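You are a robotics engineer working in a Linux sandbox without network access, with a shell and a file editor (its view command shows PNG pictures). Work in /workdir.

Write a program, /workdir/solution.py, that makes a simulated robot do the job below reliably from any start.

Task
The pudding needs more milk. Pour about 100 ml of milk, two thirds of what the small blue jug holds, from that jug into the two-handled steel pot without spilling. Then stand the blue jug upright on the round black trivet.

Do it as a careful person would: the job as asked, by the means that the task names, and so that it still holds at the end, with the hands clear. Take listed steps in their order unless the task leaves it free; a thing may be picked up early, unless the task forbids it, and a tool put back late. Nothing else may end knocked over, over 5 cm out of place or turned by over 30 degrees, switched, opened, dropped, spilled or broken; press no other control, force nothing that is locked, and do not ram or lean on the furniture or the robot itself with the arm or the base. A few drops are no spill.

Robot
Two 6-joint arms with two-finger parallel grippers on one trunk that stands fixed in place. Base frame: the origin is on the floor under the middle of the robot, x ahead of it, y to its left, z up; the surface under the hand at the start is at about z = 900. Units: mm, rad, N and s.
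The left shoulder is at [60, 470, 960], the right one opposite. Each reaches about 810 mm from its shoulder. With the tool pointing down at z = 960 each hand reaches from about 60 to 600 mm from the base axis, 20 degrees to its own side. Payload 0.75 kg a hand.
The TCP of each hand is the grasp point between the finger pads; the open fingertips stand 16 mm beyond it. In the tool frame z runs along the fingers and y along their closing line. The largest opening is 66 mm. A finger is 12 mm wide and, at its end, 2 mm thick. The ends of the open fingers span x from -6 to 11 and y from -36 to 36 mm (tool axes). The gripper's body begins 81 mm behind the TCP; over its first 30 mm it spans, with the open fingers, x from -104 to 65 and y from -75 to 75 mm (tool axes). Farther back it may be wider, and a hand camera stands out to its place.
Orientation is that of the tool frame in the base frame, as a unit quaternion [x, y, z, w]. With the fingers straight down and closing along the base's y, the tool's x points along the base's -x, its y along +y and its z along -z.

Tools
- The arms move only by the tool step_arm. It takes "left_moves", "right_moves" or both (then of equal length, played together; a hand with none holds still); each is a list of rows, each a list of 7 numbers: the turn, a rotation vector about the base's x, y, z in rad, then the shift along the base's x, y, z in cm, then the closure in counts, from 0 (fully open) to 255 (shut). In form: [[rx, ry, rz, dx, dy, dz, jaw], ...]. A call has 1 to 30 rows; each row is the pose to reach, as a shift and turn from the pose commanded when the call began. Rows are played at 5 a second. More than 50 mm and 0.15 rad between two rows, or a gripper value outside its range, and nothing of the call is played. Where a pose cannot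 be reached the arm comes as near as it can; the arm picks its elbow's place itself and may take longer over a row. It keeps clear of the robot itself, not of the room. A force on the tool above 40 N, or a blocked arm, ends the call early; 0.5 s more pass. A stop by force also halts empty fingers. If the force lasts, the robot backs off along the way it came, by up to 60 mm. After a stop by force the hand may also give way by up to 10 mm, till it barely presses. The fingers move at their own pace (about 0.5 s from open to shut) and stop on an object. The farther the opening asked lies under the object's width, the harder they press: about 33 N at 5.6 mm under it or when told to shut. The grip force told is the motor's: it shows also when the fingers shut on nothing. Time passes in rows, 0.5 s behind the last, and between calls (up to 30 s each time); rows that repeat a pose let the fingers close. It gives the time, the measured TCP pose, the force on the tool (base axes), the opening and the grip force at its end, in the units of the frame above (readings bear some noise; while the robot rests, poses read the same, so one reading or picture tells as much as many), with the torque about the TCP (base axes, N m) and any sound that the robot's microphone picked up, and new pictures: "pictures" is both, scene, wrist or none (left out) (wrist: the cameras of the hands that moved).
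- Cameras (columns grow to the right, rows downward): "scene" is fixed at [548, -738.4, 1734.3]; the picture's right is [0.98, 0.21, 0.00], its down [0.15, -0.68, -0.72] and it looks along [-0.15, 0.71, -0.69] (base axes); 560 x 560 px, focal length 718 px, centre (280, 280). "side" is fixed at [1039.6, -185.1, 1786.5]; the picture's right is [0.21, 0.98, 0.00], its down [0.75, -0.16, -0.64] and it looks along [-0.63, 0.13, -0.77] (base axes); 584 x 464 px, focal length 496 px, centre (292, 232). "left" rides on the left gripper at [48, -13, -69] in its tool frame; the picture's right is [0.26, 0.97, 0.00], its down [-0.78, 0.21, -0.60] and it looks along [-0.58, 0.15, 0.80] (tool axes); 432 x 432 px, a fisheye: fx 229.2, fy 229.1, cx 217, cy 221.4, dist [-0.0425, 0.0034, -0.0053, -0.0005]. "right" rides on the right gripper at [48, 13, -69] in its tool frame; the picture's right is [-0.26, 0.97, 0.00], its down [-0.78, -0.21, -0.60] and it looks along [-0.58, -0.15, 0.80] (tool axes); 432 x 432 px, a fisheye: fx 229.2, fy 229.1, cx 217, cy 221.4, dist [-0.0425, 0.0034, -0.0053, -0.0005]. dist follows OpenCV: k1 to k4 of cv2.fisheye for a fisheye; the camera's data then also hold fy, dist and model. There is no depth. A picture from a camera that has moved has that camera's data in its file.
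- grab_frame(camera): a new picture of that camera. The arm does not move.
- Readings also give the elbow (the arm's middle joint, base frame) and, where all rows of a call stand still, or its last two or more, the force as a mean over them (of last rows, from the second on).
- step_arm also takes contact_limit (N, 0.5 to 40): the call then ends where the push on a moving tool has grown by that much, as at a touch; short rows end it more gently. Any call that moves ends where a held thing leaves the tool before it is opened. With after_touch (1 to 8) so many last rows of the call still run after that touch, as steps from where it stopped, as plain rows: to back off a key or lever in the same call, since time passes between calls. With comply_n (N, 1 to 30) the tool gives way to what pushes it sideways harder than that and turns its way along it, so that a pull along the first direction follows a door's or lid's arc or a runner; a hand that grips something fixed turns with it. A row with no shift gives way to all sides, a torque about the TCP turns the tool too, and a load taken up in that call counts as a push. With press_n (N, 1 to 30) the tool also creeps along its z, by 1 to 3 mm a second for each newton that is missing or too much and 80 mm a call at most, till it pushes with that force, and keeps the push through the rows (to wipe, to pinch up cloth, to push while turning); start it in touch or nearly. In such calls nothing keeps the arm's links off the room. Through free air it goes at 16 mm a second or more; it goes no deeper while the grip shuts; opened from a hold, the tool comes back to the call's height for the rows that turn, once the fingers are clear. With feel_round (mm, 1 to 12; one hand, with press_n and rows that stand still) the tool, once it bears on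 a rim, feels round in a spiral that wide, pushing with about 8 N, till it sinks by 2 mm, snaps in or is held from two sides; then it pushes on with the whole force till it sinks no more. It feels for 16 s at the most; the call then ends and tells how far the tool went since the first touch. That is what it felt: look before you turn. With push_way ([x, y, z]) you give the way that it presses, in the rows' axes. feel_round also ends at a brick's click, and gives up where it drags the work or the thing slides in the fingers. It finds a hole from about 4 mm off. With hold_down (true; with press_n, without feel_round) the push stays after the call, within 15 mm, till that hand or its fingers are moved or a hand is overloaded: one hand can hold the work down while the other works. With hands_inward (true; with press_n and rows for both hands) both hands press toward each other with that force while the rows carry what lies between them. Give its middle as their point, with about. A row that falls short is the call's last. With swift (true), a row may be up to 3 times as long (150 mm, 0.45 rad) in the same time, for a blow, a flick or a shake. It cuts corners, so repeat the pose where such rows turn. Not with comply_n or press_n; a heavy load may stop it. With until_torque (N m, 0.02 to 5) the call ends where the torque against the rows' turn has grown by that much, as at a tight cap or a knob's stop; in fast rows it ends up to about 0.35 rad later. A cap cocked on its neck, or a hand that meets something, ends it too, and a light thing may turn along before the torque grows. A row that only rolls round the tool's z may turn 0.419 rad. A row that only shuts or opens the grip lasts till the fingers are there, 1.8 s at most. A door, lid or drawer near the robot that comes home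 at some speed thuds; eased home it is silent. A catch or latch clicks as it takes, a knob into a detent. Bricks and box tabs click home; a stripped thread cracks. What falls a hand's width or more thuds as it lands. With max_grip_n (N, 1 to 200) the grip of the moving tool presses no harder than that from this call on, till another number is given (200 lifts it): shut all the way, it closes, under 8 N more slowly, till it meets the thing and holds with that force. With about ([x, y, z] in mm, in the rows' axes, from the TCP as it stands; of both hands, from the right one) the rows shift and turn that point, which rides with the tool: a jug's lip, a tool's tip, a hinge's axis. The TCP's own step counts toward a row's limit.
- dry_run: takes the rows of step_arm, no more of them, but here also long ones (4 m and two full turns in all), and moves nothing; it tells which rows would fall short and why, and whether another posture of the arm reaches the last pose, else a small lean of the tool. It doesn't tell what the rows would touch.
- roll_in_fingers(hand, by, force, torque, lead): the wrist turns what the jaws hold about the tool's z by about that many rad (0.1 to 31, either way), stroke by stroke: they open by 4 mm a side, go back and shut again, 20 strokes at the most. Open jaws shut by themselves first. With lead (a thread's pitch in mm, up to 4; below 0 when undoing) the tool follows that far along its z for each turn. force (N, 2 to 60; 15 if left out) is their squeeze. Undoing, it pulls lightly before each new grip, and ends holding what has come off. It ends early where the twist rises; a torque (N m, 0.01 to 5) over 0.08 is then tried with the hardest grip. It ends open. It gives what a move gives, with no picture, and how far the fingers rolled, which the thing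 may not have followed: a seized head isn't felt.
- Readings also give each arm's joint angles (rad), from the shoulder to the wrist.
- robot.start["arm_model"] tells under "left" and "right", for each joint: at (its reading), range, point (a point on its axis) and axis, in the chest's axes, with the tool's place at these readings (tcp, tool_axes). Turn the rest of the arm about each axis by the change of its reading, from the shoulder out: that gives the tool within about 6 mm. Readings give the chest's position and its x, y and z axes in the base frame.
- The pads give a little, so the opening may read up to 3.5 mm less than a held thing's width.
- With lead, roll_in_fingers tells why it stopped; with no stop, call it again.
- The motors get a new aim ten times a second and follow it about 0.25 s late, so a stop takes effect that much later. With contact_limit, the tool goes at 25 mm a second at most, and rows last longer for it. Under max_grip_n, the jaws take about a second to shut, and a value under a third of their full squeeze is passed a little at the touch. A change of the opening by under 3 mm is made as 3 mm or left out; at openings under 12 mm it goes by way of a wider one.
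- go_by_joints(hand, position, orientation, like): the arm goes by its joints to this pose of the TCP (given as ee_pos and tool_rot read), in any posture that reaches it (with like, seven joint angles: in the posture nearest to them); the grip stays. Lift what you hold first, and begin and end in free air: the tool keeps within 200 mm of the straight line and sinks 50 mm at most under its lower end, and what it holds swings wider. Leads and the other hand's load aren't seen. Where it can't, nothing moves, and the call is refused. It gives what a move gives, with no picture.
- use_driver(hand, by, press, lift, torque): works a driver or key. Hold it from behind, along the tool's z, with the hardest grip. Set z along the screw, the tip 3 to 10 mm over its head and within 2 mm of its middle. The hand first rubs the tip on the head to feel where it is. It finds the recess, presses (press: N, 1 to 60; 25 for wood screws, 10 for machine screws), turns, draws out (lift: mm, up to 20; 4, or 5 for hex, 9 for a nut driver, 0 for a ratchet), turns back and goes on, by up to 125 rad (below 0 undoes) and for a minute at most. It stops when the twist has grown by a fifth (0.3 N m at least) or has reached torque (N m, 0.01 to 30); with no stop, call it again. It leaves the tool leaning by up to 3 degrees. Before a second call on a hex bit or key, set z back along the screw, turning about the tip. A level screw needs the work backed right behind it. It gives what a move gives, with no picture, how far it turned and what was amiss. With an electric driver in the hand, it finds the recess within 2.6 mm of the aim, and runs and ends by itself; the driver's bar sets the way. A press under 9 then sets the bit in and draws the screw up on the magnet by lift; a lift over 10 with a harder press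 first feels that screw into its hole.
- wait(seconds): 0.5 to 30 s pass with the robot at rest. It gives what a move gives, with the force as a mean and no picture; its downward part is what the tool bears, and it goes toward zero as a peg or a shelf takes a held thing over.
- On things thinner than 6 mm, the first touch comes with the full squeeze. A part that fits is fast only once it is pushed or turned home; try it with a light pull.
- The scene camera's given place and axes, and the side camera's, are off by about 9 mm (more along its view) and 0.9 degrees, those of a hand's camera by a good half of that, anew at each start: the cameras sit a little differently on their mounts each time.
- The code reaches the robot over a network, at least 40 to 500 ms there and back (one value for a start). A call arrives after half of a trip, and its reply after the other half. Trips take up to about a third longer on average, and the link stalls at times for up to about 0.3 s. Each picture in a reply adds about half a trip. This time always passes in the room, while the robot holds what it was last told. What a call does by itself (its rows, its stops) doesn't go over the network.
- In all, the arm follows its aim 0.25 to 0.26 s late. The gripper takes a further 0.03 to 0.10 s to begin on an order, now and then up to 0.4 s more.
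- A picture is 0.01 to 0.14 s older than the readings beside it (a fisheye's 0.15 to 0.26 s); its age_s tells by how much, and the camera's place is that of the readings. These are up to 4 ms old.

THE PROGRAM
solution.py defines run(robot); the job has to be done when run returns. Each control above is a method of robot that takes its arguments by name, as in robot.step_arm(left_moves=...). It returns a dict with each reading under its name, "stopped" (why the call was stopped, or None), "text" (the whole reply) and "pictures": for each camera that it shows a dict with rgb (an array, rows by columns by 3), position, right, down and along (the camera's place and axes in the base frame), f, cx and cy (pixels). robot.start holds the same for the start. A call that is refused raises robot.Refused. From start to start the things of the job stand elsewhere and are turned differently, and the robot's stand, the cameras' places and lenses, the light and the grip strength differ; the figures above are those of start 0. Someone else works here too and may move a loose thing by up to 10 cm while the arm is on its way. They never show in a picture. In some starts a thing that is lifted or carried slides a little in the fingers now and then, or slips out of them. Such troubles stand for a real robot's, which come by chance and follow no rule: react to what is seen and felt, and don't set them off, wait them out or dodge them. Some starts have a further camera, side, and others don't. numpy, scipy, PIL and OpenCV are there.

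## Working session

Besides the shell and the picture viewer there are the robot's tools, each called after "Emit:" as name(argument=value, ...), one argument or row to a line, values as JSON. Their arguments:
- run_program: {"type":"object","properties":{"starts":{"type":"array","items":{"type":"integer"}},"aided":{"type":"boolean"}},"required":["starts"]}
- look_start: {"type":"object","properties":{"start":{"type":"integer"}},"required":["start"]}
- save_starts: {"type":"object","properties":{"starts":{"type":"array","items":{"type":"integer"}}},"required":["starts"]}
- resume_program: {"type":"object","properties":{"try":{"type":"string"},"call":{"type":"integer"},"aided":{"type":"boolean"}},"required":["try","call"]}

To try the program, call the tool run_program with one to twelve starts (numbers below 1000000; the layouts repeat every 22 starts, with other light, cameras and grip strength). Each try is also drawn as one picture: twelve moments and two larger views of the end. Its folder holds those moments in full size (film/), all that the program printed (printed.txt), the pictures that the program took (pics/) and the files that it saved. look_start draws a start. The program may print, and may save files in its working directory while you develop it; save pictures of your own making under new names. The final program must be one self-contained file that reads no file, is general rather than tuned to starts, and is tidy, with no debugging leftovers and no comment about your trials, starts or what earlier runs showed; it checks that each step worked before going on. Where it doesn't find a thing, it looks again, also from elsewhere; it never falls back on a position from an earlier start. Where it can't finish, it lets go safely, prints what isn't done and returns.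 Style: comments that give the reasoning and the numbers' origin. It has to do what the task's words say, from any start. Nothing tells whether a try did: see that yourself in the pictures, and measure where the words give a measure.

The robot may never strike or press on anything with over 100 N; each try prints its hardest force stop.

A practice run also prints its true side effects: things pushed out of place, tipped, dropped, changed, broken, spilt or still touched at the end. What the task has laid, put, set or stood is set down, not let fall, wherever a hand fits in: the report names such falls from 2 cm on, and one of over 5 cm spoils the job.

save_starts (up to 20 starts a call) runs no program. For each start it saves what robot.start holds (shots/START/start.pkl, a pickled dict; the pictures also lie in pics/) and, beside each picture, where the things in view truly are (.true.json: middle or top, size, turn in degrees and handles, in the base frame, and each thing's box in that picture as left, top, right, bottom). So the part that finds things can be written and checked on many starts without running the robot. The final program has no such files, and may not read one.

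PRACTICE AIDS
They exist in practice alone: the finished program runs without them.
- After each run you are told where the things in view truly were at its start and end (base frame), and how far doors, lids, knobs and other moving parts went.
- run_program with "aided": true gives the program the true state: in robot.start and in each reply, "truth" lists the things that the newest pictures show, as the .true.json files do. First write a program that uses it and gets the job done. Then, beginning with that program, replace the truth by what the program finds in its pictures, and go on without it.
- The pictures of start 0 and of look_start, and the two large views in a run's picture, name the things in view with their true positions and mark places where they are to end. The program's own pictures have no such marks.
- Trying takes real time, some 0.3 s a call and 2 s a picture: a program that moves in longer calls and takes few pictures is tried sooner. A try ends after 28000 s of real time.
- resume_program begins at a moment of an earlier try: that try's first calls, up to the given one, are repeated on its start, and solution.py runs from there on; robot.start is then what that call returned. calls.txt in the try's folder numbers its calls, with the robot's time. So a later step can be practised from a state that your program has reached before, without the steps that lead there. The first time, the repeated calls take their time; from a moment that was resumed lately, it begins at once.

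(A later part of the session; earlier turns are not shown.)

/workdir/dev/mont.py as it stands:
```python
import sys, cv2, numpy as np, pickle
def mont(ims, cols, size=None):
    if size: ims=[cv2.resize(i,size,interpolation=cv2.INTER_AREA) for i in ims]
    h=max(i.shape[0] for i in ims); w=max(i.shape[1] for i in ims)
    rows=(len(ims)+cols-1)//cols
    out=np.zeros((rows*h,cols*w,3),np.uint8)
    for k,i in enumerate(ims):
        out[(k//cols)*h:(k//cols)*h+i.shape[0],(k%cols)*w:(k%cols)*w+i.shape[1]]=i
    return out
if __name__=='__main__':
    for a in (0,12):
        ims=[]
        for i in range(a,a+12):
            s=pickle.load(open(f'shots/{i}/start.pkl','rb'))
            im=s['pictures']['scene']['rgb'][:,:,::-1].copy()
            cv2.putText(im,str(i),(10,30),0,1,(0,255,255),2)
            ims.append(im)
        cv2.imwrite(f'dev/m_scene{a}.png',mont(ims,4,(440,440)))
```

View /workdir/dev/m_scene0.png

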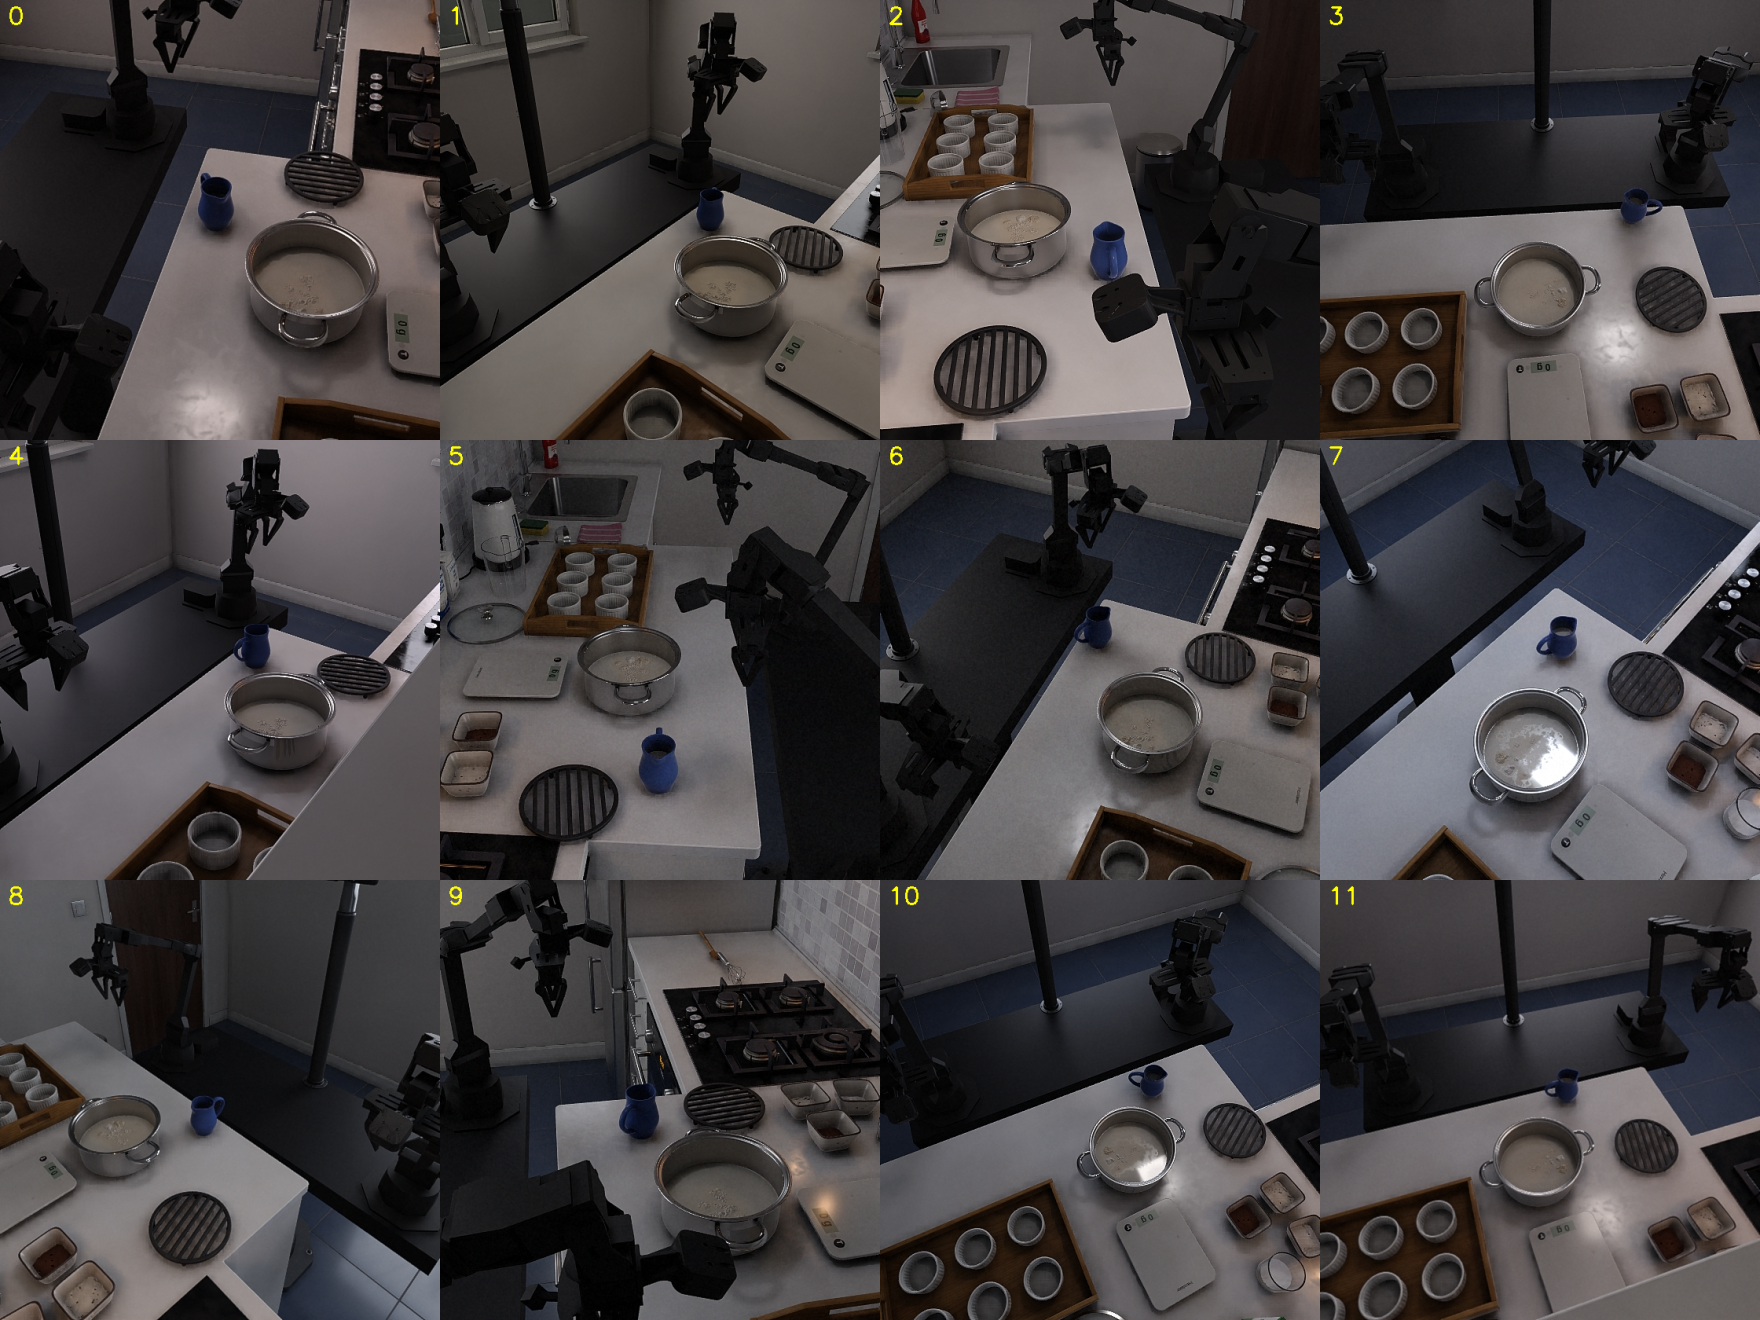

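View /workdir/dev/m_scene12.png

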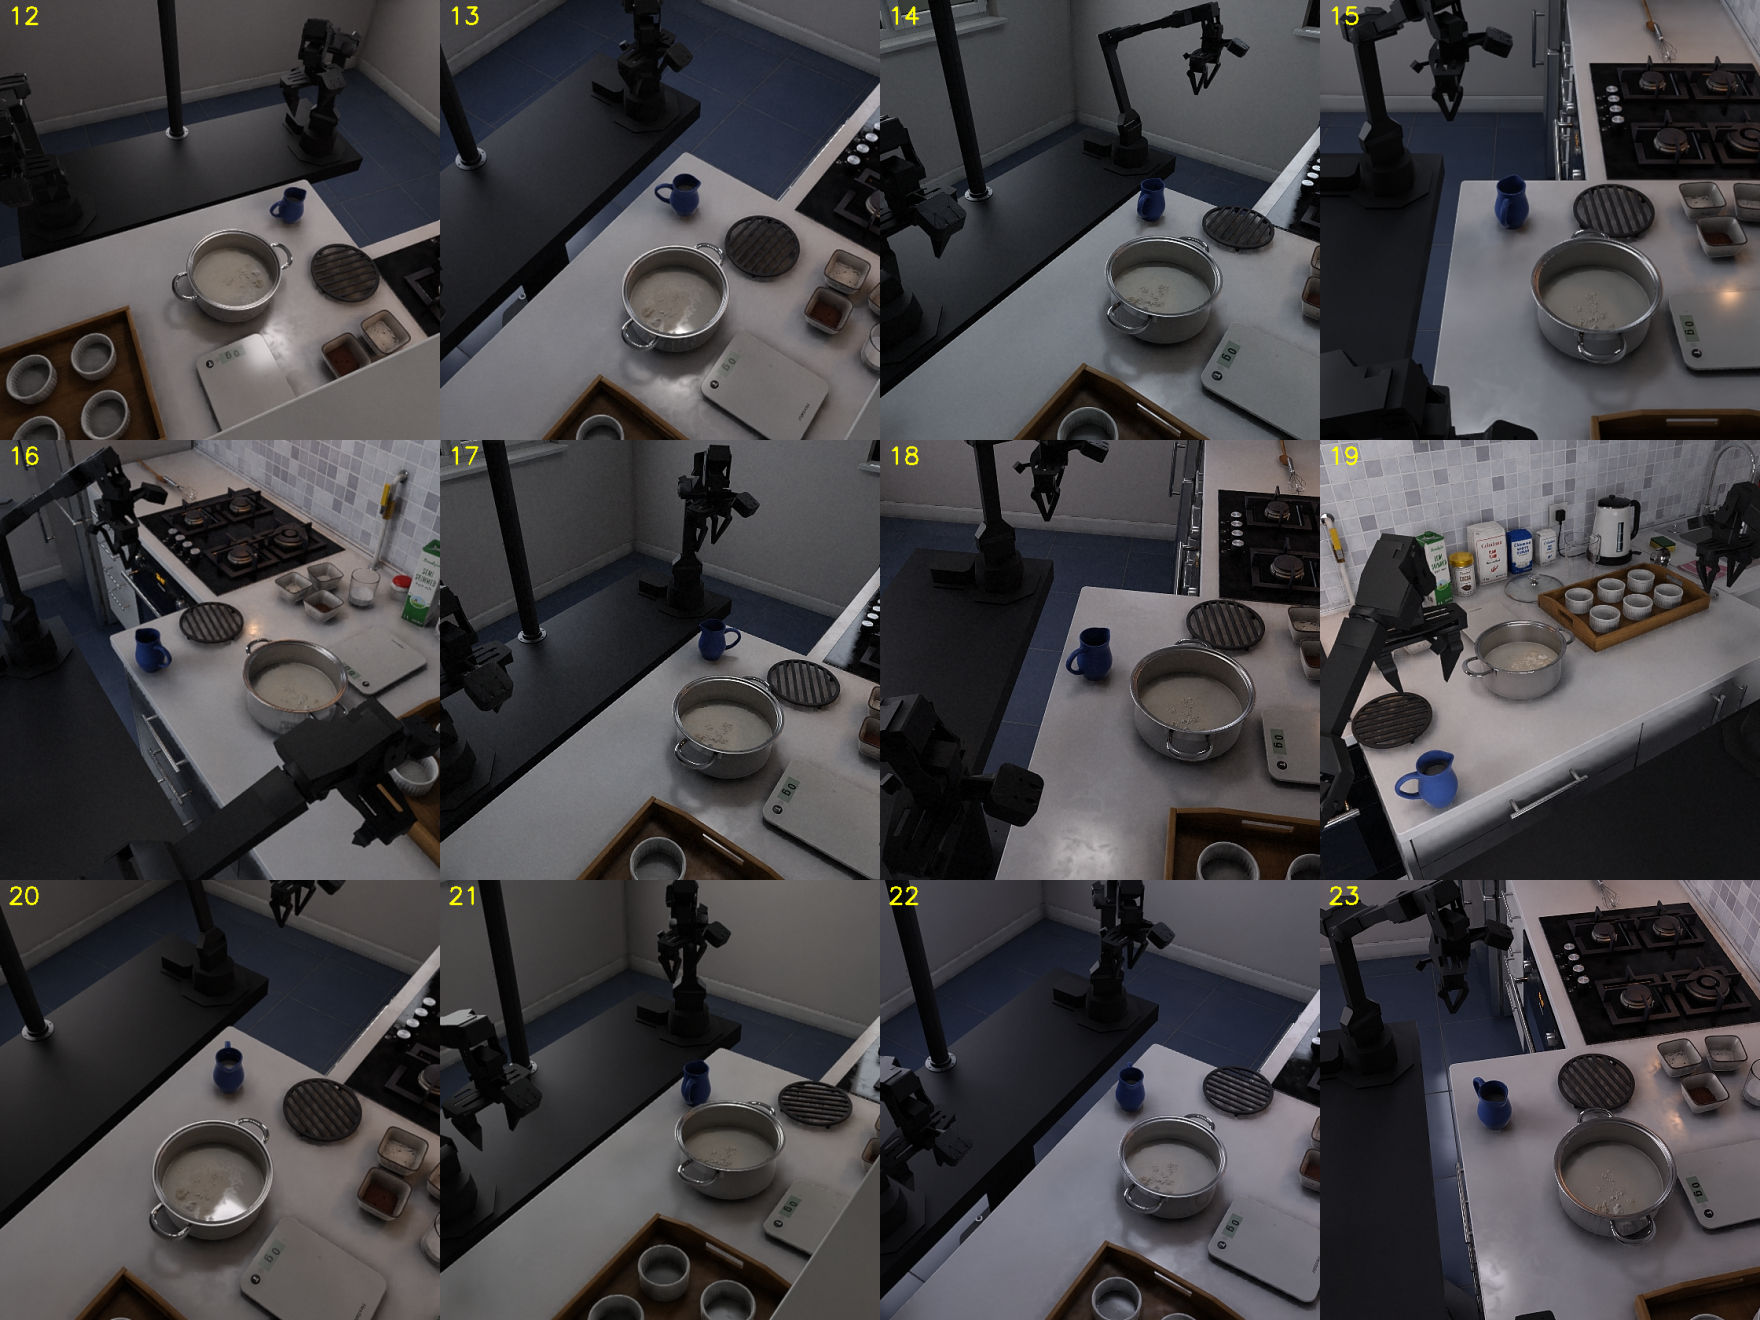

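```bash
cd /workdir; cat > solution.py <<'E'
import numpy as np, pickle, os, sys
from scipy.spatial.transform import Rotation as Rot, Slerp

LOG=[]
def pose(r,h='left'):
    return np.array(r[h+'_ee_pos'],float), Rot.from_quat(r[h+'_tool_rot']).as_matrix()
def tool(az,pitch,roll=0):
    # az: heading of fingers; pitch: angle from straight down
    R0=np.diag([-1.,1,-1])
    return Rot.from_euler('z',az).as_matrix()@Rot.from_euler('y',-pitch).as_matrix()@R0@Rot.from_euler('z',roll).as_matrix()
def move(robot,r,p,R,jaw=0,pics='none',step=25,astep=0.1):
    p0,R0=pose(r)
    rv=Rot.from_matrix(R@R0.T).as_rotvec(); d=np.array(p)-p0
    n=int(max(np.linalg.norm(d)/step,np.linalg.norm(rv)/astep,1))+1
    n=min(n,28)
    rows=[list(rv*(k/n))+list(d*(k/n)/10)+[jaw] for k in range(1,n+1)]
    rows+=[rows[-1]]*2
    r=robot.step_arm(left_moves=rows,pictures=pics)
    p1,R1=pose(r)
    print('err',np.round(p1-p,1),np.round(np.degrees(Rot.from_matrix(R1@R.T).as_rotvec()),1),r['stopped'],r['left_joint angles'],r['left_contact_force'])
    return r
def run(robot):
    print(os.getcwd(), os.listdir('.'), os.path.exists('/workdir/dev'))
    r=robot.start
    print(r.get('truth'))
    jug=[t for t in r['truth'] if t['name']=='milk jug'][0]
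    c=np.array(jug['centre'],float)
    az=np.arctan2(c[1]-470,c[0]-60)
    u=np.array([np.cos(az),np.sin(az),0]); v=np.array([-u[1],u[0],0])
    LOG.append(r)
    for p,R in [(c+[0,0,170],tool(az,0)),(c+[0,0,110],tool(az,0)),(c+[0,0,80],tool(az,0)),
                (c+[0,0,100]+u*45,tool(az,0)),(c+[0,0,100]+u*20,tool(az,-0.3)),
                (c+[0,0,100],tool(az,0,1.2)),(c+[0,0,100],tool(az,0,-1.2)),(c+[0,0,100]-u*40,tool(az,0.6)),
                (c+[0,0,120]-u*40,tool(az+0.9,0.6)),(c+[0,0,120]-u*40,tool(az-0.7,0.6)),
                (c+[0,0,200],tool(az,0.5))]:
        r=move(robot,r,p,R,pics='both')
        LOG.append(r)
    print(r['text'])
    print(r.keys())
    print(robot.dry_run(left_moves=[[0,0,0,40,0,0,0]]))
    pickle.dump(LOG,open('log.pkl','wb'))
E
```

```text
(no output)
```

Emit:
run_program(
  starts=[4],
  aided=true,
)

```text
start 4: the program ran to its end; ended at 33 s after 12 calls; force stops 0; side effects: none; picture: runs/003_start4/film.png
truly, at the start (base frame, mm): milk jug middle [322.0, 145.0, 950.0], turned -103.0 degrees; steel pot middle [530.0, -70.0, 951.0], turned -90.0 degrees; trivet top [560.0, 246.0, 918.0], turned -158.0 degrees; ramekin middle [597.0, -525.0, 932.0], turned -53.0 degrees; ramekin middle [597.0, -395.0, 932.0], turned -90.0 degrees; trivet middle [560.0, 246.0, 909.0], turned -158.0 degrees; ramekin middle [597.0, -655.0, 932.0], turned -16.0 degrees; wooden tray middle [662.0, -525.0, 931.0], turned -90.0 degrees
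truly, at the end (base frame, mm): milk jug middle [322.0, 145.0, 950.0], turned -103.0 degrees; steel pot middle [530.0, -70.0, 951.0], turned -90.0 degrees; trivet top [560.0, 246.0, 918.0], turned -158.0 degrees; trivet middle [560.0, 246.0, 909.0], turned -158.0 degrees; ramekin middle [597.0, -525.0, 932.0], turned -53.0 degrees; ramekin middle [597.0, -395.0, 932.0], turned -90.0 degrees; top baking drawer unit drawer middle [479.0, 28.0, 779.0], slid to 0.0 (shut 0.0, open 470.0); ramekin middle [597.0, -655.0, 932.0], turned -16.0 degrees; wooden tray middle [662.0, -525.0, 931.0], turned -90.0 degrees
truly, parts that move: top baking drawer unit drawer slides from 0 (shut) to 470 (open) mm: 0 at the start, 0 to 0 on the way, 0 at the end; second baking drawer unit drawer slides from 0 (shut) to 470 (open) mm: 0 at the start, 0 to 0 on the way, 0 at the end; oven temperature dial turns from 0 (shut) to 260 (open) degrees: 0 at the start, 0 to 0 on the way, 0 at the end
ght_finger_force: 0.1
right_joint angles: [0.0, -0.335, 0.0, 1.583, -0.002, 1.901, -0.003]
right_elbow: [17.0, -470.0, 1263.0]
left joints allow a turn about the tool's z of: [2.967, -2.967]
chest position: [-0.0, -0.0, 960.0]
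chest axes: [[1.0, 0.0, 0.0], [0.0, 1.0, 0.0], [0.0, 0.0, 1.0]]
dict_keys(['stopped', 'text', 'time_s', 'left_ee_pos', 'left_tool_rot', 'left_contact_force', 'left_mean force', 'left_wrist_torque', 'left_gripper_width', 'left_finger_force', 'left_joint angles', 'left_elbow', 'right_ee_pos', 'right_tool_rot', 'right_contact_force', 'right_mean force', 'right_wrist_torque', 'right_gripper_width', 'right_finger_force', 'right_joint angles', 'right_elbow', "left joints allow a turn about the tool's z of", 'chest position', 'chest axes', 'truth', 'pictures'])
{'stopped': None, 'text': 'left hand would fall short: row 1 (row 1: the arm is stretched; short by 190.0 mm and 0.0 rad; no clear posture reaches the last pose from here)', 'left hand would fall short': 'row 1 (row 1: the arm is stretched; short by 190.0 mm and 0.0 rad; no clear posture reaches the last pose from here)', 'truth': [{'name': 'milk jug', 'centre': [322.0, 145.0, 950.0], 'size': [115.0, 75.0, 100.0], 'yaw': -103.0, 'tilt': 0, 'foot_top_z': [900.0, 1000.0], 'handles': [[310.0, 93.0, 964.0]]}, {'name': 'steel pot', 'centre': [530.0, -70.0, 951.0], 'size': [313.0, 231.0, 101.0], 'yaw': -90.0, 'tilt': 0, 'foot_top_z': [900.0, 1001.0]}, {'name': 'trivet', 'top': [560.0, 246.0, 918.0], 'size': [122.0, 122.0], 'yaw': -158.0}, {'name': 'trivet', 'centre': [560.0, 246.0, 909.0], 'size': [180.0, 180.0, 18.0], 'yaw': -158.0, 'tilt': 0, 'foot_top_z': [900.0, 918.0]}, {'name': 'ramekin', 'centre': [597.0, -525.0, 932.0], 'size': [90.0, 88.0, 46.0], 'yaw': -53.0, 'tilt': 0, 'foot_top_z': [909.0, 955.0]}, {'name': 'ramekin', 'centre': [597.0, -395.0, 932.0], 'size': [90.0, 88.0, 46.0], 'yaw': -90.0, 'tilt': 0, 'foot_top_z': [909.0, 955.0]}, {'name': 'top baking drawer unit drawer', 'centre': [479.0, 28.0, 779.0], 'handles':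 [[237.0, 28.0, 797.0]], 'moves': 'slides', 'axis': [-1.0, 0.0, 0.0], 'now': 0.0, 'shut_open': [0.0, 470.0]}, {'name': 'ramekin', 'centre': [597.0, -655.0, 932.0], 'size': [90.0, 88.0, 46.0], 'yaw': -16.0, 'tilt': 0, 'foot_top_z': [909.0, 955.0]}, {'name': 'wooden tray', 'centre': [662.0, -525.0, 931.0], 'size': [460.0, 310.0, 62.0], 'yaw': -90.0, 'tilt': 0, 'foot_top_z': [900.0, 962.0], 'handles': [[662.0, -300.0, 956.0], [662.0, -749.0, 956.0]]}], 'pictures': {}}
```

```bash
cd /workdir; ls -R runs/003_start4 | head -100; cat runs/003_start4/calls.txt; grep -E "^err|^/" runs/003_start4/printed.txt
```

```text
runs/003_start4:
calls.txt
film
film.png
log.pkl
pics
printed.txt
solution.py

runs/003_start4/film:
00_0s.png
01_3s.png
02_4s.png
03_6s.png
04_8s.png
05_9s.png
06_19s.png
07_23s.png
08_26s.png
09_30s.png
10_33s.png
11_33s.png

runs/003_start4/pics:
000_left.json
000_left.png
000_right.json
000_right.png
000_scene.json
000_scene.png
000_side.json
000_side.png
001_left.json
001_left.png
001_scene.json
001_scene.png
002_left.json
002_left.png
002_scene.json
002_scene.png
003_left.json
003_left.png
003_scene.json
003_scene.png
004_left.json
004_left.png
004_scene.json
004_scene.png
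005_left.json
005_left.png
005_scene.json
005_scene.png
006_left.json
006_left.png
006_scene.json
006_scene.png
007_left.json
007_left.png
007_scene.json
007_scene.png
008_left.json
008_left.png
008_scene.json
008_scene.png
009_left.json
009_left.png
009_scene.json
009_scene.png
010_left.json
010_left.png
010_scene.json
010_scene.png
011_left.json
011_left.png
011_scene.json
011_scene.png
1 2.8 s step_arm
2 4.4 s step_arm
3 5.9 s step_arm
4 7.6 s step_arm
5 9.4 s step_arm
6 13.1 s step_arm
7 19.0 s step_arm
8 22.8 s step_arm
9 25.9 s step_arm
10 30.2 s step_arm
11 32.9 s step_arm
12 33.0 s dry_run
/workdir/runs/003_start4 ['.link', 'solution.py', 'printed.txt', 'pics'] True
err [-1.2  3.1  5.4] [-0.8  0.4  0.3] None [0.883, 0.227, 0.0, 1.052, 0.016, 1.857, 0.0] [1.9, -0.5, 6.3]
err [ 0.8 -3.3 -9.2] [ 1.1  1.1 -0.1] None [0.894, 0.229, 0.0, 1.302, 0.003, 1.639, 0.0] [8.2, -9.7, 6.9]
err [-1.4  0.7 -5.3] [ 0.6  0.2 -0.2] None [0.895, 0.202, 0.0, 1.426, -0.003, 1.524, 0.0] [11.6, -15.7, 6.1]
err [-1.7  2.9  8.7] [-1.  -1.  -0.1] None [0.892, 0.34, 0.0, 1.112, -0.003, 1.665, -0.002] [-11.9, 14.7, -9.2]
err [ 0.7 -0.4  1.3] [-0.4 -0.2 -0. ] None [0.89, 0.52, 0.0, 0.878, 0.002, 2.039, -0.002] [-14.9, 17.4, -10.5]
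err [  2.   -3.7 -11. ] [1.6 1.6 0.3] None [0.892, 0.239, 0.0, 1.326, 0.003, 1.614, -1.197] [12.2, -16.8, 4.9]
err [-1.3  2.9  5.7] [ 3.6  0.6 -0.4] None [0.906, 0.229, 0.0, 1.288, -0.031, 1.681, 1.203] [-6.2, 6.3, -7.3]
err [ 1.  -1.6  0.5] [ 0.1  1.8 -0.5] None [0.876, -0.281, 0.0, 2.009, 0.044, 0.838, -0.04] [7.9, -11.2, 4.6]
err [-2.2  3.8  5. ] [ 0.4 -1.1 -0.3] None [1.183, -0.143, 0.0, 1.806, -0.599, 1.281, 1.302] [-3.4, 11.4, -6.9]
err [-1.2 -0.7  0.3] [0.2 0.7 0.3] None [0.651, -0.187, 0.0, 1.859, 0.527, 1.154, -1.073] [-10.4, 5.6, -6.4]
err [ 1.9 -1.2 -1.8] [ 0.1 -0.1 -0.2] None [0.892, -0.098, 0.0, 1.47, -0.002, 1.272, -0.005] [-7.8, 11.4, -10.3]
```

View /workdir/runs/003_start4/film.png

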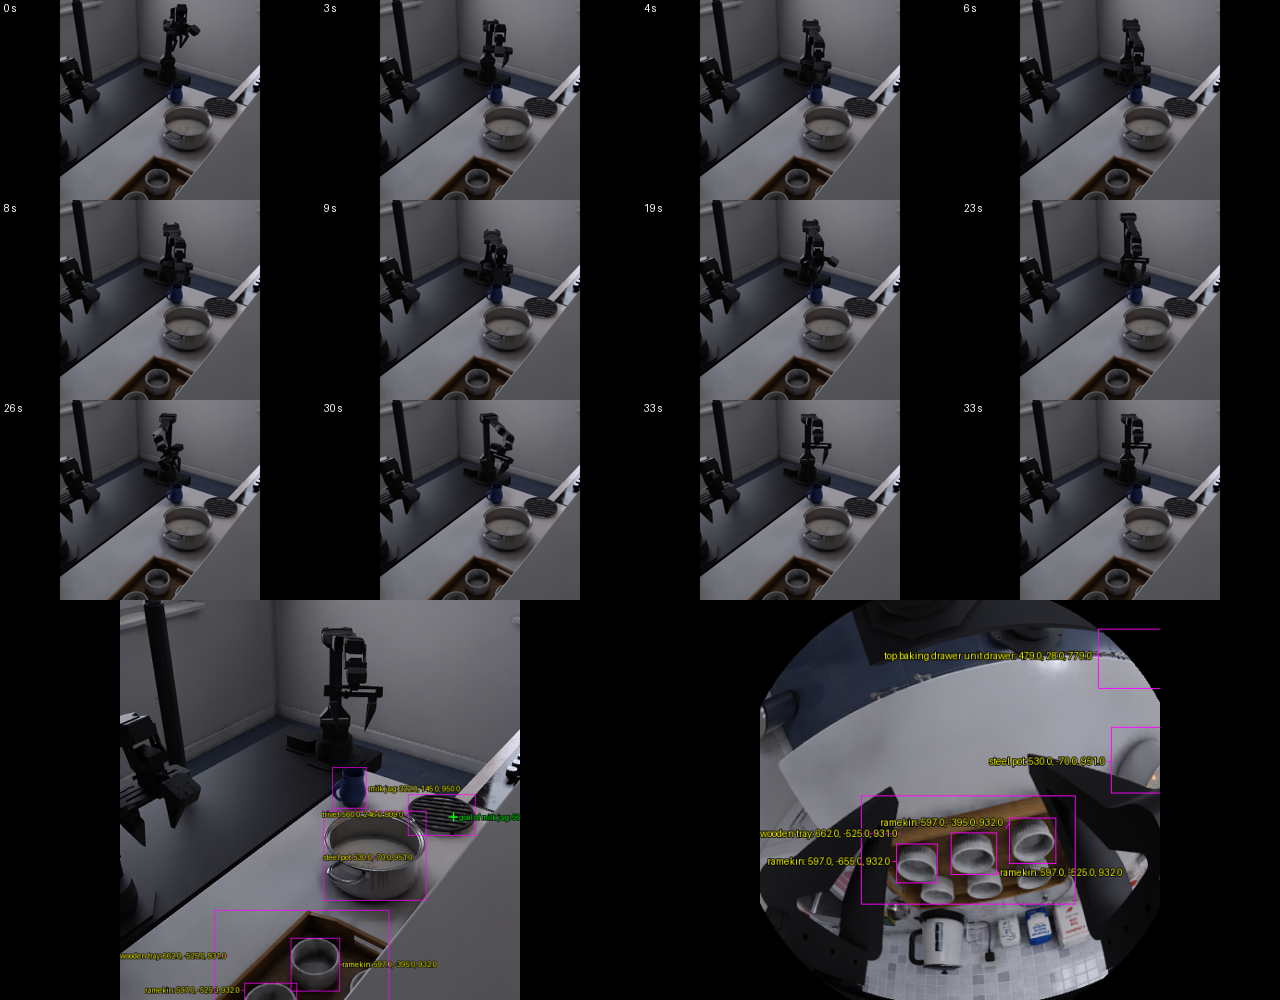

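```bash
cd /workdir; cat > dev/show.py <<'E'
import sys, cv2, glob, numpy as np, os
sys.path.insert(0,'/workdir/dev')
from mont import mont
# show.py run cam cols scale [indices]
run,cam,cols,sc=sys.argv[1],sys.argv[2],int(sys.argv[3]),float(sys.argv[4])
fs=sorted(glob.glob(f'{run}/pics/*_{cam}.png'))
if len(sys.argv)>5:
    idx=eval(sys.argv[5]); fs=[fs[i] for i in idx if i<len(fs)]
ims=[]
for f in fs:
    im=cv2.imread(f); im=cv2.resize(im,None,fx=sc,fy=sc,interpolation=cv2.INTER_CUBIC if sc>1 else cv2.INTER_AREA)
    cv2.putText(im,os.path.basename(f)[:3],(5,22),0,0.7,(0,255,255),2); ims.append(im)
cv2.imwrite('/workdir/dev/out.png',mont(ims,cols)); print(len(ims))
E
python3 dev/show.py runs/003_start4 left 4 1
```

```text
12
```

View /workdir/dev/out.png

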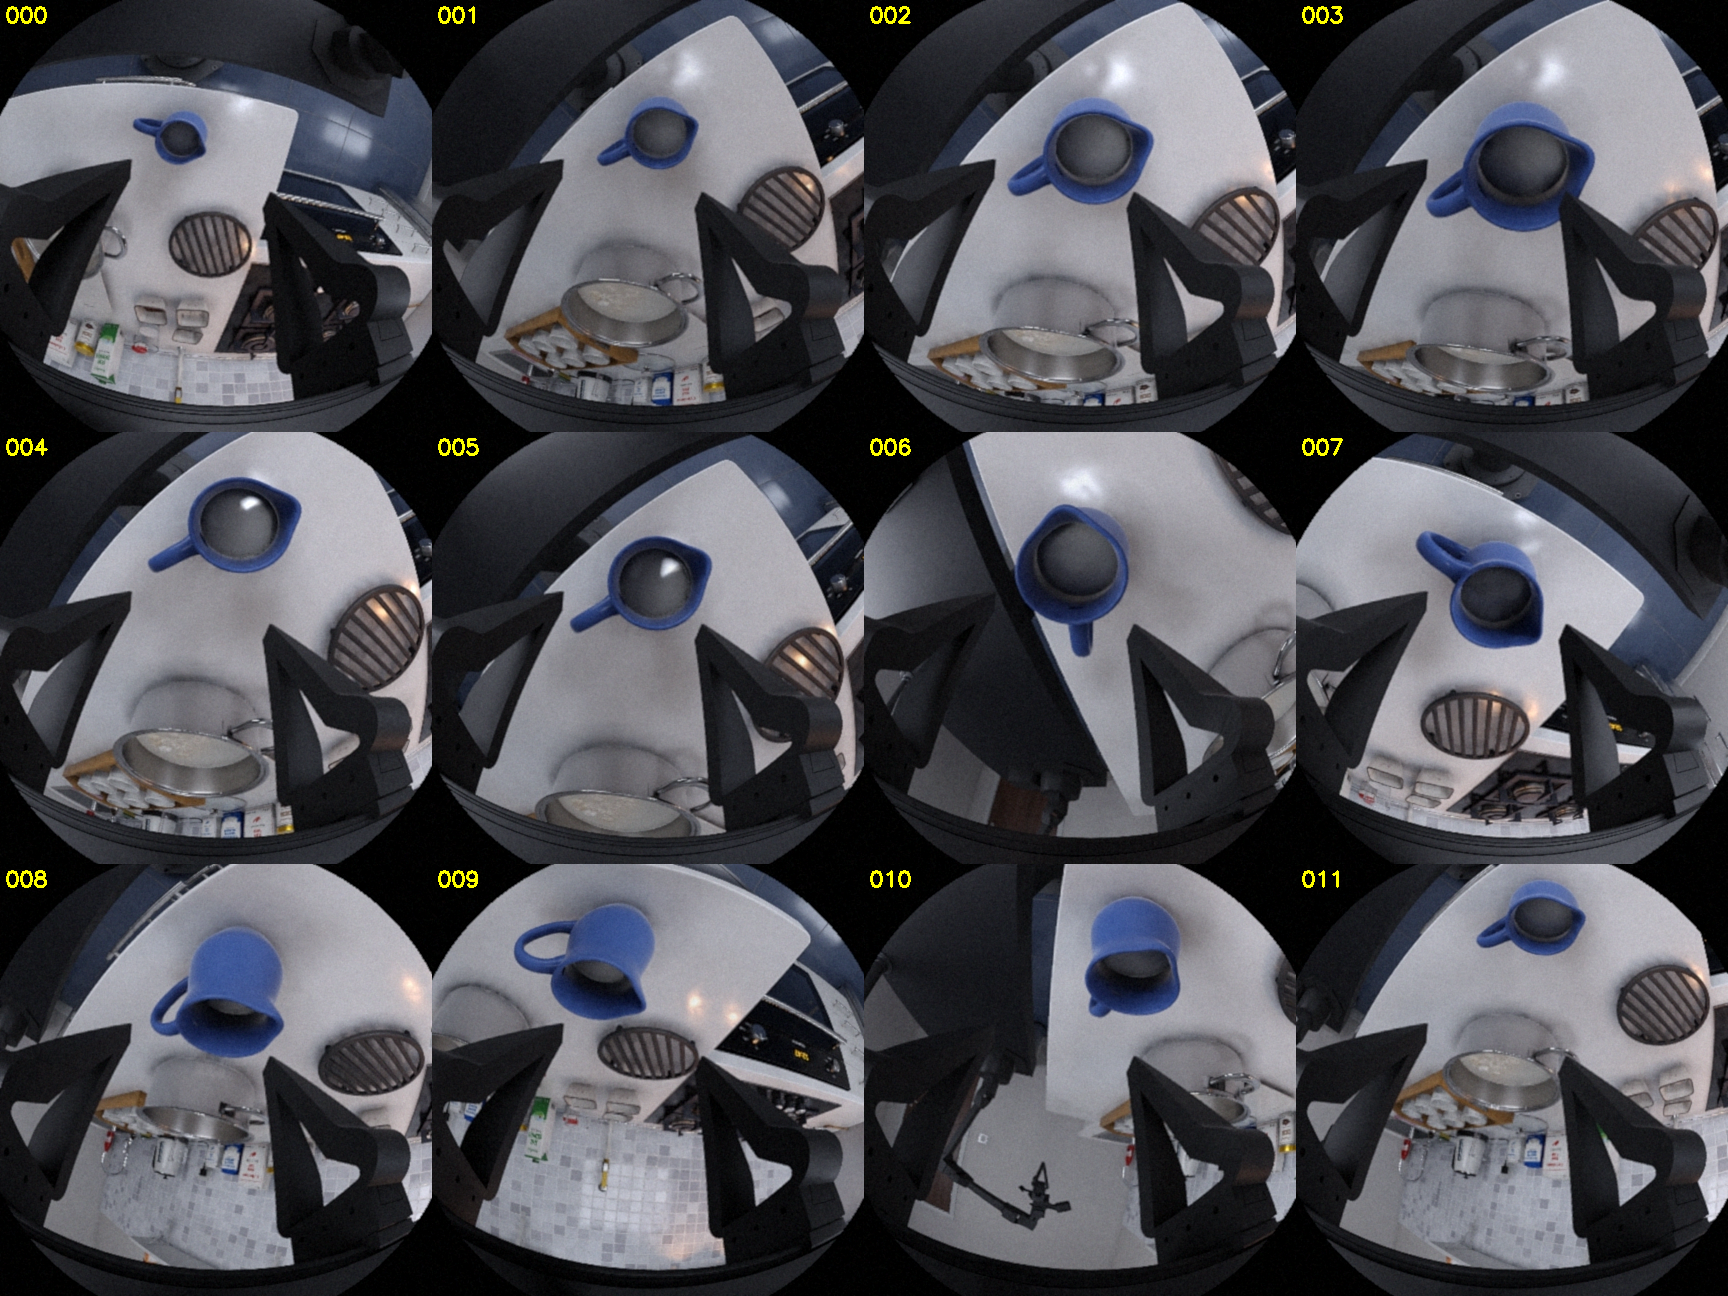

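```bash
cd /workdir; python3 - <<'E'
import cv2, sys
sys.path.insert(0,'dev')
from mont import mont
ims=[]
for k,(x,y) in {2:(220,150),3:(220,165),4:(225,100),5:(215,150),6:(205,140),7:(195,150),8:(225,130),9:(160,100),10:(270,95)}.items():
    im=cv2.imread(f'runs/003_start4/pics/{k:03d}_left.png')
    im=cv2.copyMakeBorder(im,100,100,100,100,0)[y+10:y+190,x+10:x+190]
    im=(255*(im/255.)**0.6).astype('uint8')
    ims.append(cv2.resize(im,None,fx=3,fy=3,interpolation=cv2.INTER_CUBIC))
cv2.imwrite('dev/out.png',mont(ims,3))
E
```

```text
(no output)
```

View /workdir/dev/out.png

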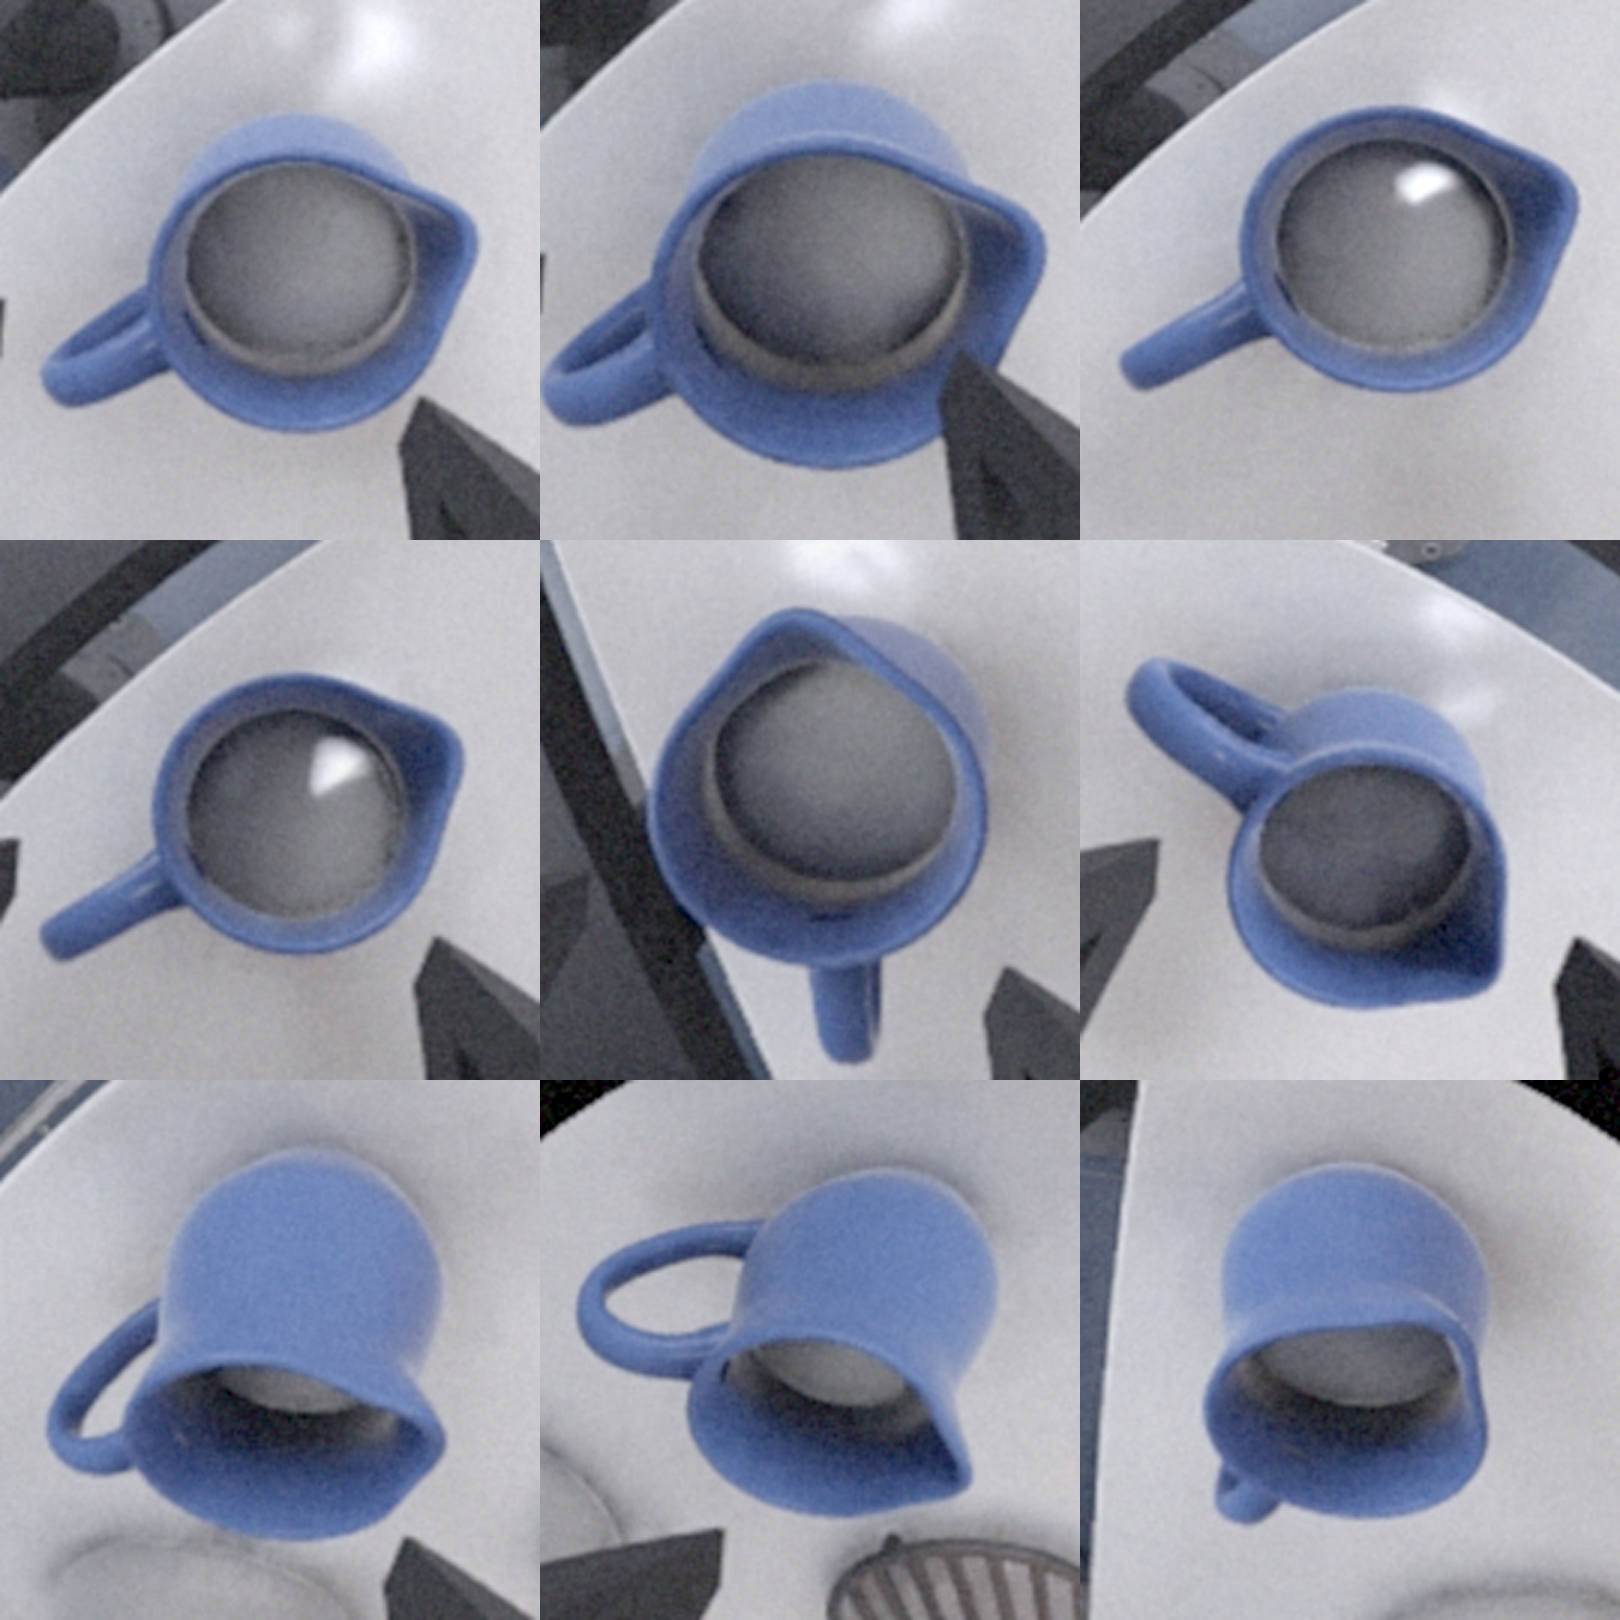

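```bash
cd /workdir; cat > solution.py <<'E'
import numpy as np, pickle, os, sys
from scipy.spatial.transform import Rotation as Rot, Slerp

LOG=[]
def pose(r,h='left'):
    return np.array(r[h+'_ee_pos'],float), Rot.from_quat(r[h+'_tool_rot']).as_matrix()
def tool(az,pitch,roll=0):
    R0=np.diag([-1.,1,-1])
    return Rot.from_euler('z',az).as_matrix()@Rot.from_euler('y',-pitch).as_matrix()@R0@Rot.from_euler('z',roll).as_matrix()
def move(robot,r,h,p,R,jaw=0,pics='none',step=25,astep=0.1):
    p0,R0=pose(r,h)
    rv=Rot.from_matrix(R@R0.T).as_rotvec(); d=np.array(p)-p0
    n=int(max(np.linalg.norm(d)/step,np.linalg.norm(rv)/astep,1))+1
    n=min(n,28)
    rows=[list(rv*(k/n))+list(d*(k/n)/10)+[jaw] for k in range(1,n+1)]
    rows+=[rows[-1]]*2
    r=robot.step_arm(**{h+'_moves':rows},pictures=pics)
    p1,R1=pose(r,h)
    print('err',np.round(p1-p,1),np.round(np.degrees(Rot.from_matrix(R1@R.T).as_rotvec()),1),r['stopped'],r[h+'_joint angles'],r[h+'_contact_force'])
    return r
def run(robot):
    r=robot.start
    jug=[t for t in r['truth'] if t['name']=='milk jug'][0]
    c=np.array(jug['centre'],float)
    LOG.append(r)
    def U(a): return np.array([np.cos(a),np.sin(a),0])
    r=move(robot,r,'right',c+[0,0,200]-U(1.3)*100,tool(1.3,1.0))
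    for az,pitch,d,z in [(1.52,1.2,70,100),(1.52,1.3,60,55),(1.52,1.3,45,85),(1.52,1.3,60,105),(1.0,1.3,70,60),(0.6,1.2,70,70),(1.0,1.0,50,120)]:
        r=move(robot,r,'right',c+[0,0,z]-U(az)*d,tool(az,pitch),pics='wrist')
        LOG.append(r)
    r=move(robot,r,'right',c+[0,0,220]-U(1.0)*200,tool(1.0,1.0))
    r=move(robot,r,'left',c+[0,0,200]-U(-1.3)*100,tool(-1.3,1.0))
    for az,pitch,d,z in [(-1.6,1.3,60,55),(-1.6,1.3,60,100),(-1.0,1.3,70,60),(-0.5,1.2,80,70),(-1.1,0.5,20,120),(-1.1,0.3,-10,110)]:
        r=move(robot,r,'left',c+[0,0,z]-U(az)*d,tool(az,pitch),pics='wrist')
        LOG.append(r)
    pickle.dump(LOG,open('log.pkl','wb'))
E
```

```text
(no output)
```

Emit:
run_program(
  starts=[8],
  aided=true,
)

```text
start 8: the program ran to its end; ended at 28 s after 16 calls; force stops 1, the hardest at 40 N; side effects: none; picture: runs/004_start8/film.png
truly, at the start (base frame, mm): milk jug middle [295.0, -27.0, 950.0], turned 177.0 degrees; steel pot middle [530.0, -120.0, 951.0], turned -90.0 degrees; trivet top [550.0, 195.0, 918.0], turned 18.0 degrees; ramekin middle [597.0, -445.0, 932.0], turned -90.0 degrees; ramekin middle [597.0, -575.0, 932.0], turned -53.0 degrees; front right knob middle [643.0, 517.0, 921.0], turned to 0.0 degrees (shut 0.0, open 160.0); oven temperature dial middle [535.0, 431.0, 808.0], turned to 0.0 degrees (shut 0.0, open 260.0); back right knob middle [643.0, 570.0, 921.0], turned to 0.0 degrees (shut 0.0, open 160.0); ramekin middle [597.0, -705.0, 932.0], turned -16.0 degrees; back left knob middle [643.0, 623.0, 921.0], turned to 0.0 degrees (shut 0.0, open 160.0); trivet middle [550.0, 195.0, 909.0], turned 18.0 degrees; wooden tray middle [662.0, -575.0, 931.0], turned -90.0 degrees
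truly, at the end (base frame, mm): milk jug middle [295.0, -27.0, 950.0], turned 177.0 degrees; steel pot middle [530.0, -120.0, 951.0], turned -90.0 degrees; trivet top [550.0, 195.0, 918.0], turned 18.0 degrees; top baking drawer unit drawer middle [479.0, -22.0, 779.0], slid to 0.0 (shut 0.0, open 470.0); trivet middle [550.0, 195.0, 909.0], turned 18.0 degrees; second baking drawer unit drawer middle [479.0, -22.0, 635.0], slid to 0.0 (shut 0.0, open 470.0)
truly, parts that move: front right knob turns from 0 (shut) to 160 (open) degrees: 0 at the start, 0 to 0 on the way, 0 at the end; oven temperature dial turns from 0 (shut) to 260 (open) degrees: 0 at the start, 0 to 0 on the way, 0 at the end; back right knob turns from 0 (shut) to 160 (open) degrees: 0 at the start, 0 to 0 on the way, 0 at the end; back left knob turns from 0 (shut) to 160 (open) degrees: 0 at the start, 0 to 0 on the way, 0 at the end; top baking drawer unit drawer slides from 0 (shut) to 470 (open) mm: 0 at the start, 0 to 0 on the way, 0 at the end; second baking drawer unit drawer slides from 0 (shut) to 470 (open) mm: 0 at the start, 0 to 0 on the way, 0 at the end; kitchen scale tare button slides from 0 (shut) to 2 (open) mm: -0 at the start, -0 to -0 on the way, -0 at the end
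err [ 1.1 -1.2  2.1] [ 0.6 -0.2 -0.3] None [0.841, -0.377, 0.0, 1.957, 0.614, 0.7, -0.75] [0.7, -0.4, 7.3]
err [-1.8  0.9  0.9] [-0.1 -0.3  0.3] None [0.707, -0.113, 0.0, 2.173, 1.536, 0.747, -1.901] [-0.3, 1.7, 5.7]
err [ 1.1 -0.7  0.9] [-0.1 -0.1 -0. ] None [0.705, 0.03, 0.0, 2.264, 1.895, 0.831, -2.314] [2.2, -0.6, 6.4]
err [ -0.3  -1.7 -16.6] [-1.4  1.7 -0.3] None [0.745, 0.019, 0.0, 2.204, 1.833, 0.768, -2.18] [1.9, -3.1, -8.7]
err [ 0.6  2.3 -2.8] [-0.3  0.5  0. ] None [0.714, -0.066, 0.0, 2.185, 1.733, 0.785, -2.068] [-0.8, 2.8, -10.0]
err [ 8.6  0.2 16.1] [2.  2.7 5.7] None [1.051, -0.166, 0.0, 2.412, 2.983, 0.414, -2.955] [12.9, 8.2, -0.7]
err [ 29.2 -19.7   6.1] [ 8.  -0.2 27.3] None [1.056, -0.166, 0.0, 2.412, 3.021, 0.414, -2.953] [14.3, 6.4, -3.8]
err [ -2.1 -17.3 -44.6] [15.1 -2.4  3.2] None [1.059, -0.182, 0.0, 2.388, 3.011, 0.316, -2.927] [9.8, -4.6, -9.1]
err [  64.7   93.8 -128. ] [12.6 -0.3  3. ] None [1.079, -0.298, 0.0, 2.386, 2.964, 0.141, -2.857] [32.0, -11.6, -2.9]
err [ 33.4 399.4   7.9] [37.1 48.8 67.4] stopped in row 1 (right hand): the force on the tool passed its limit at 40 N (the readings are from after the stop); the commanded pose is now the measured one [0.003, -0.335, 0.0, 1.585, 0.003, 1.895, -0.003] [-0.4, -0.8, -3.3]
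err [-0.7  5.9 -5.6] [0.5 0.8 0.7] None [0.784, 0.164, 0.0, 2.098, 1.864, 0.81, -2.253] [-7.9, 9.0, 2.1]
err [ -0.6  -4.  -12.6] [ 1.1  1.4 -0.6] None [0.796, 0.115, 0.0, 2.005, 1.709, 0.787, -2.037] [0.4, 1.7, -9.1]
err [13.2 -1.9 13.5] [ 0.9 -1.4 -9.6] None [1.103, -0.007, 0.0, 2.232, 2.997, 0.382, -3.053] [8.1, -12.4, -5.1]
err [45.4 19.1  4. ] [ -3.3  -4.8 -38. ] None [1.103, -0.009, 0.0, 2.232, 2.998, 0.382, -3.047] [6.8, -12.5, -5.3]
err [-13.2  32.5 -41.9] [-30.6 -15.8  -2.7] None [1.121, -0.023, 0.0, 2.089, 2.709, 0.03, -2.735] [2.7, 3.9, -8.6]
err [-26.8  59.  -31.4] [-41.1 -20.9  -2.8] None [1.122, -0.023, 0.0, 2.089, 2.707, 0.028, -2.735] [2.5, 3.3, -8.6]
```

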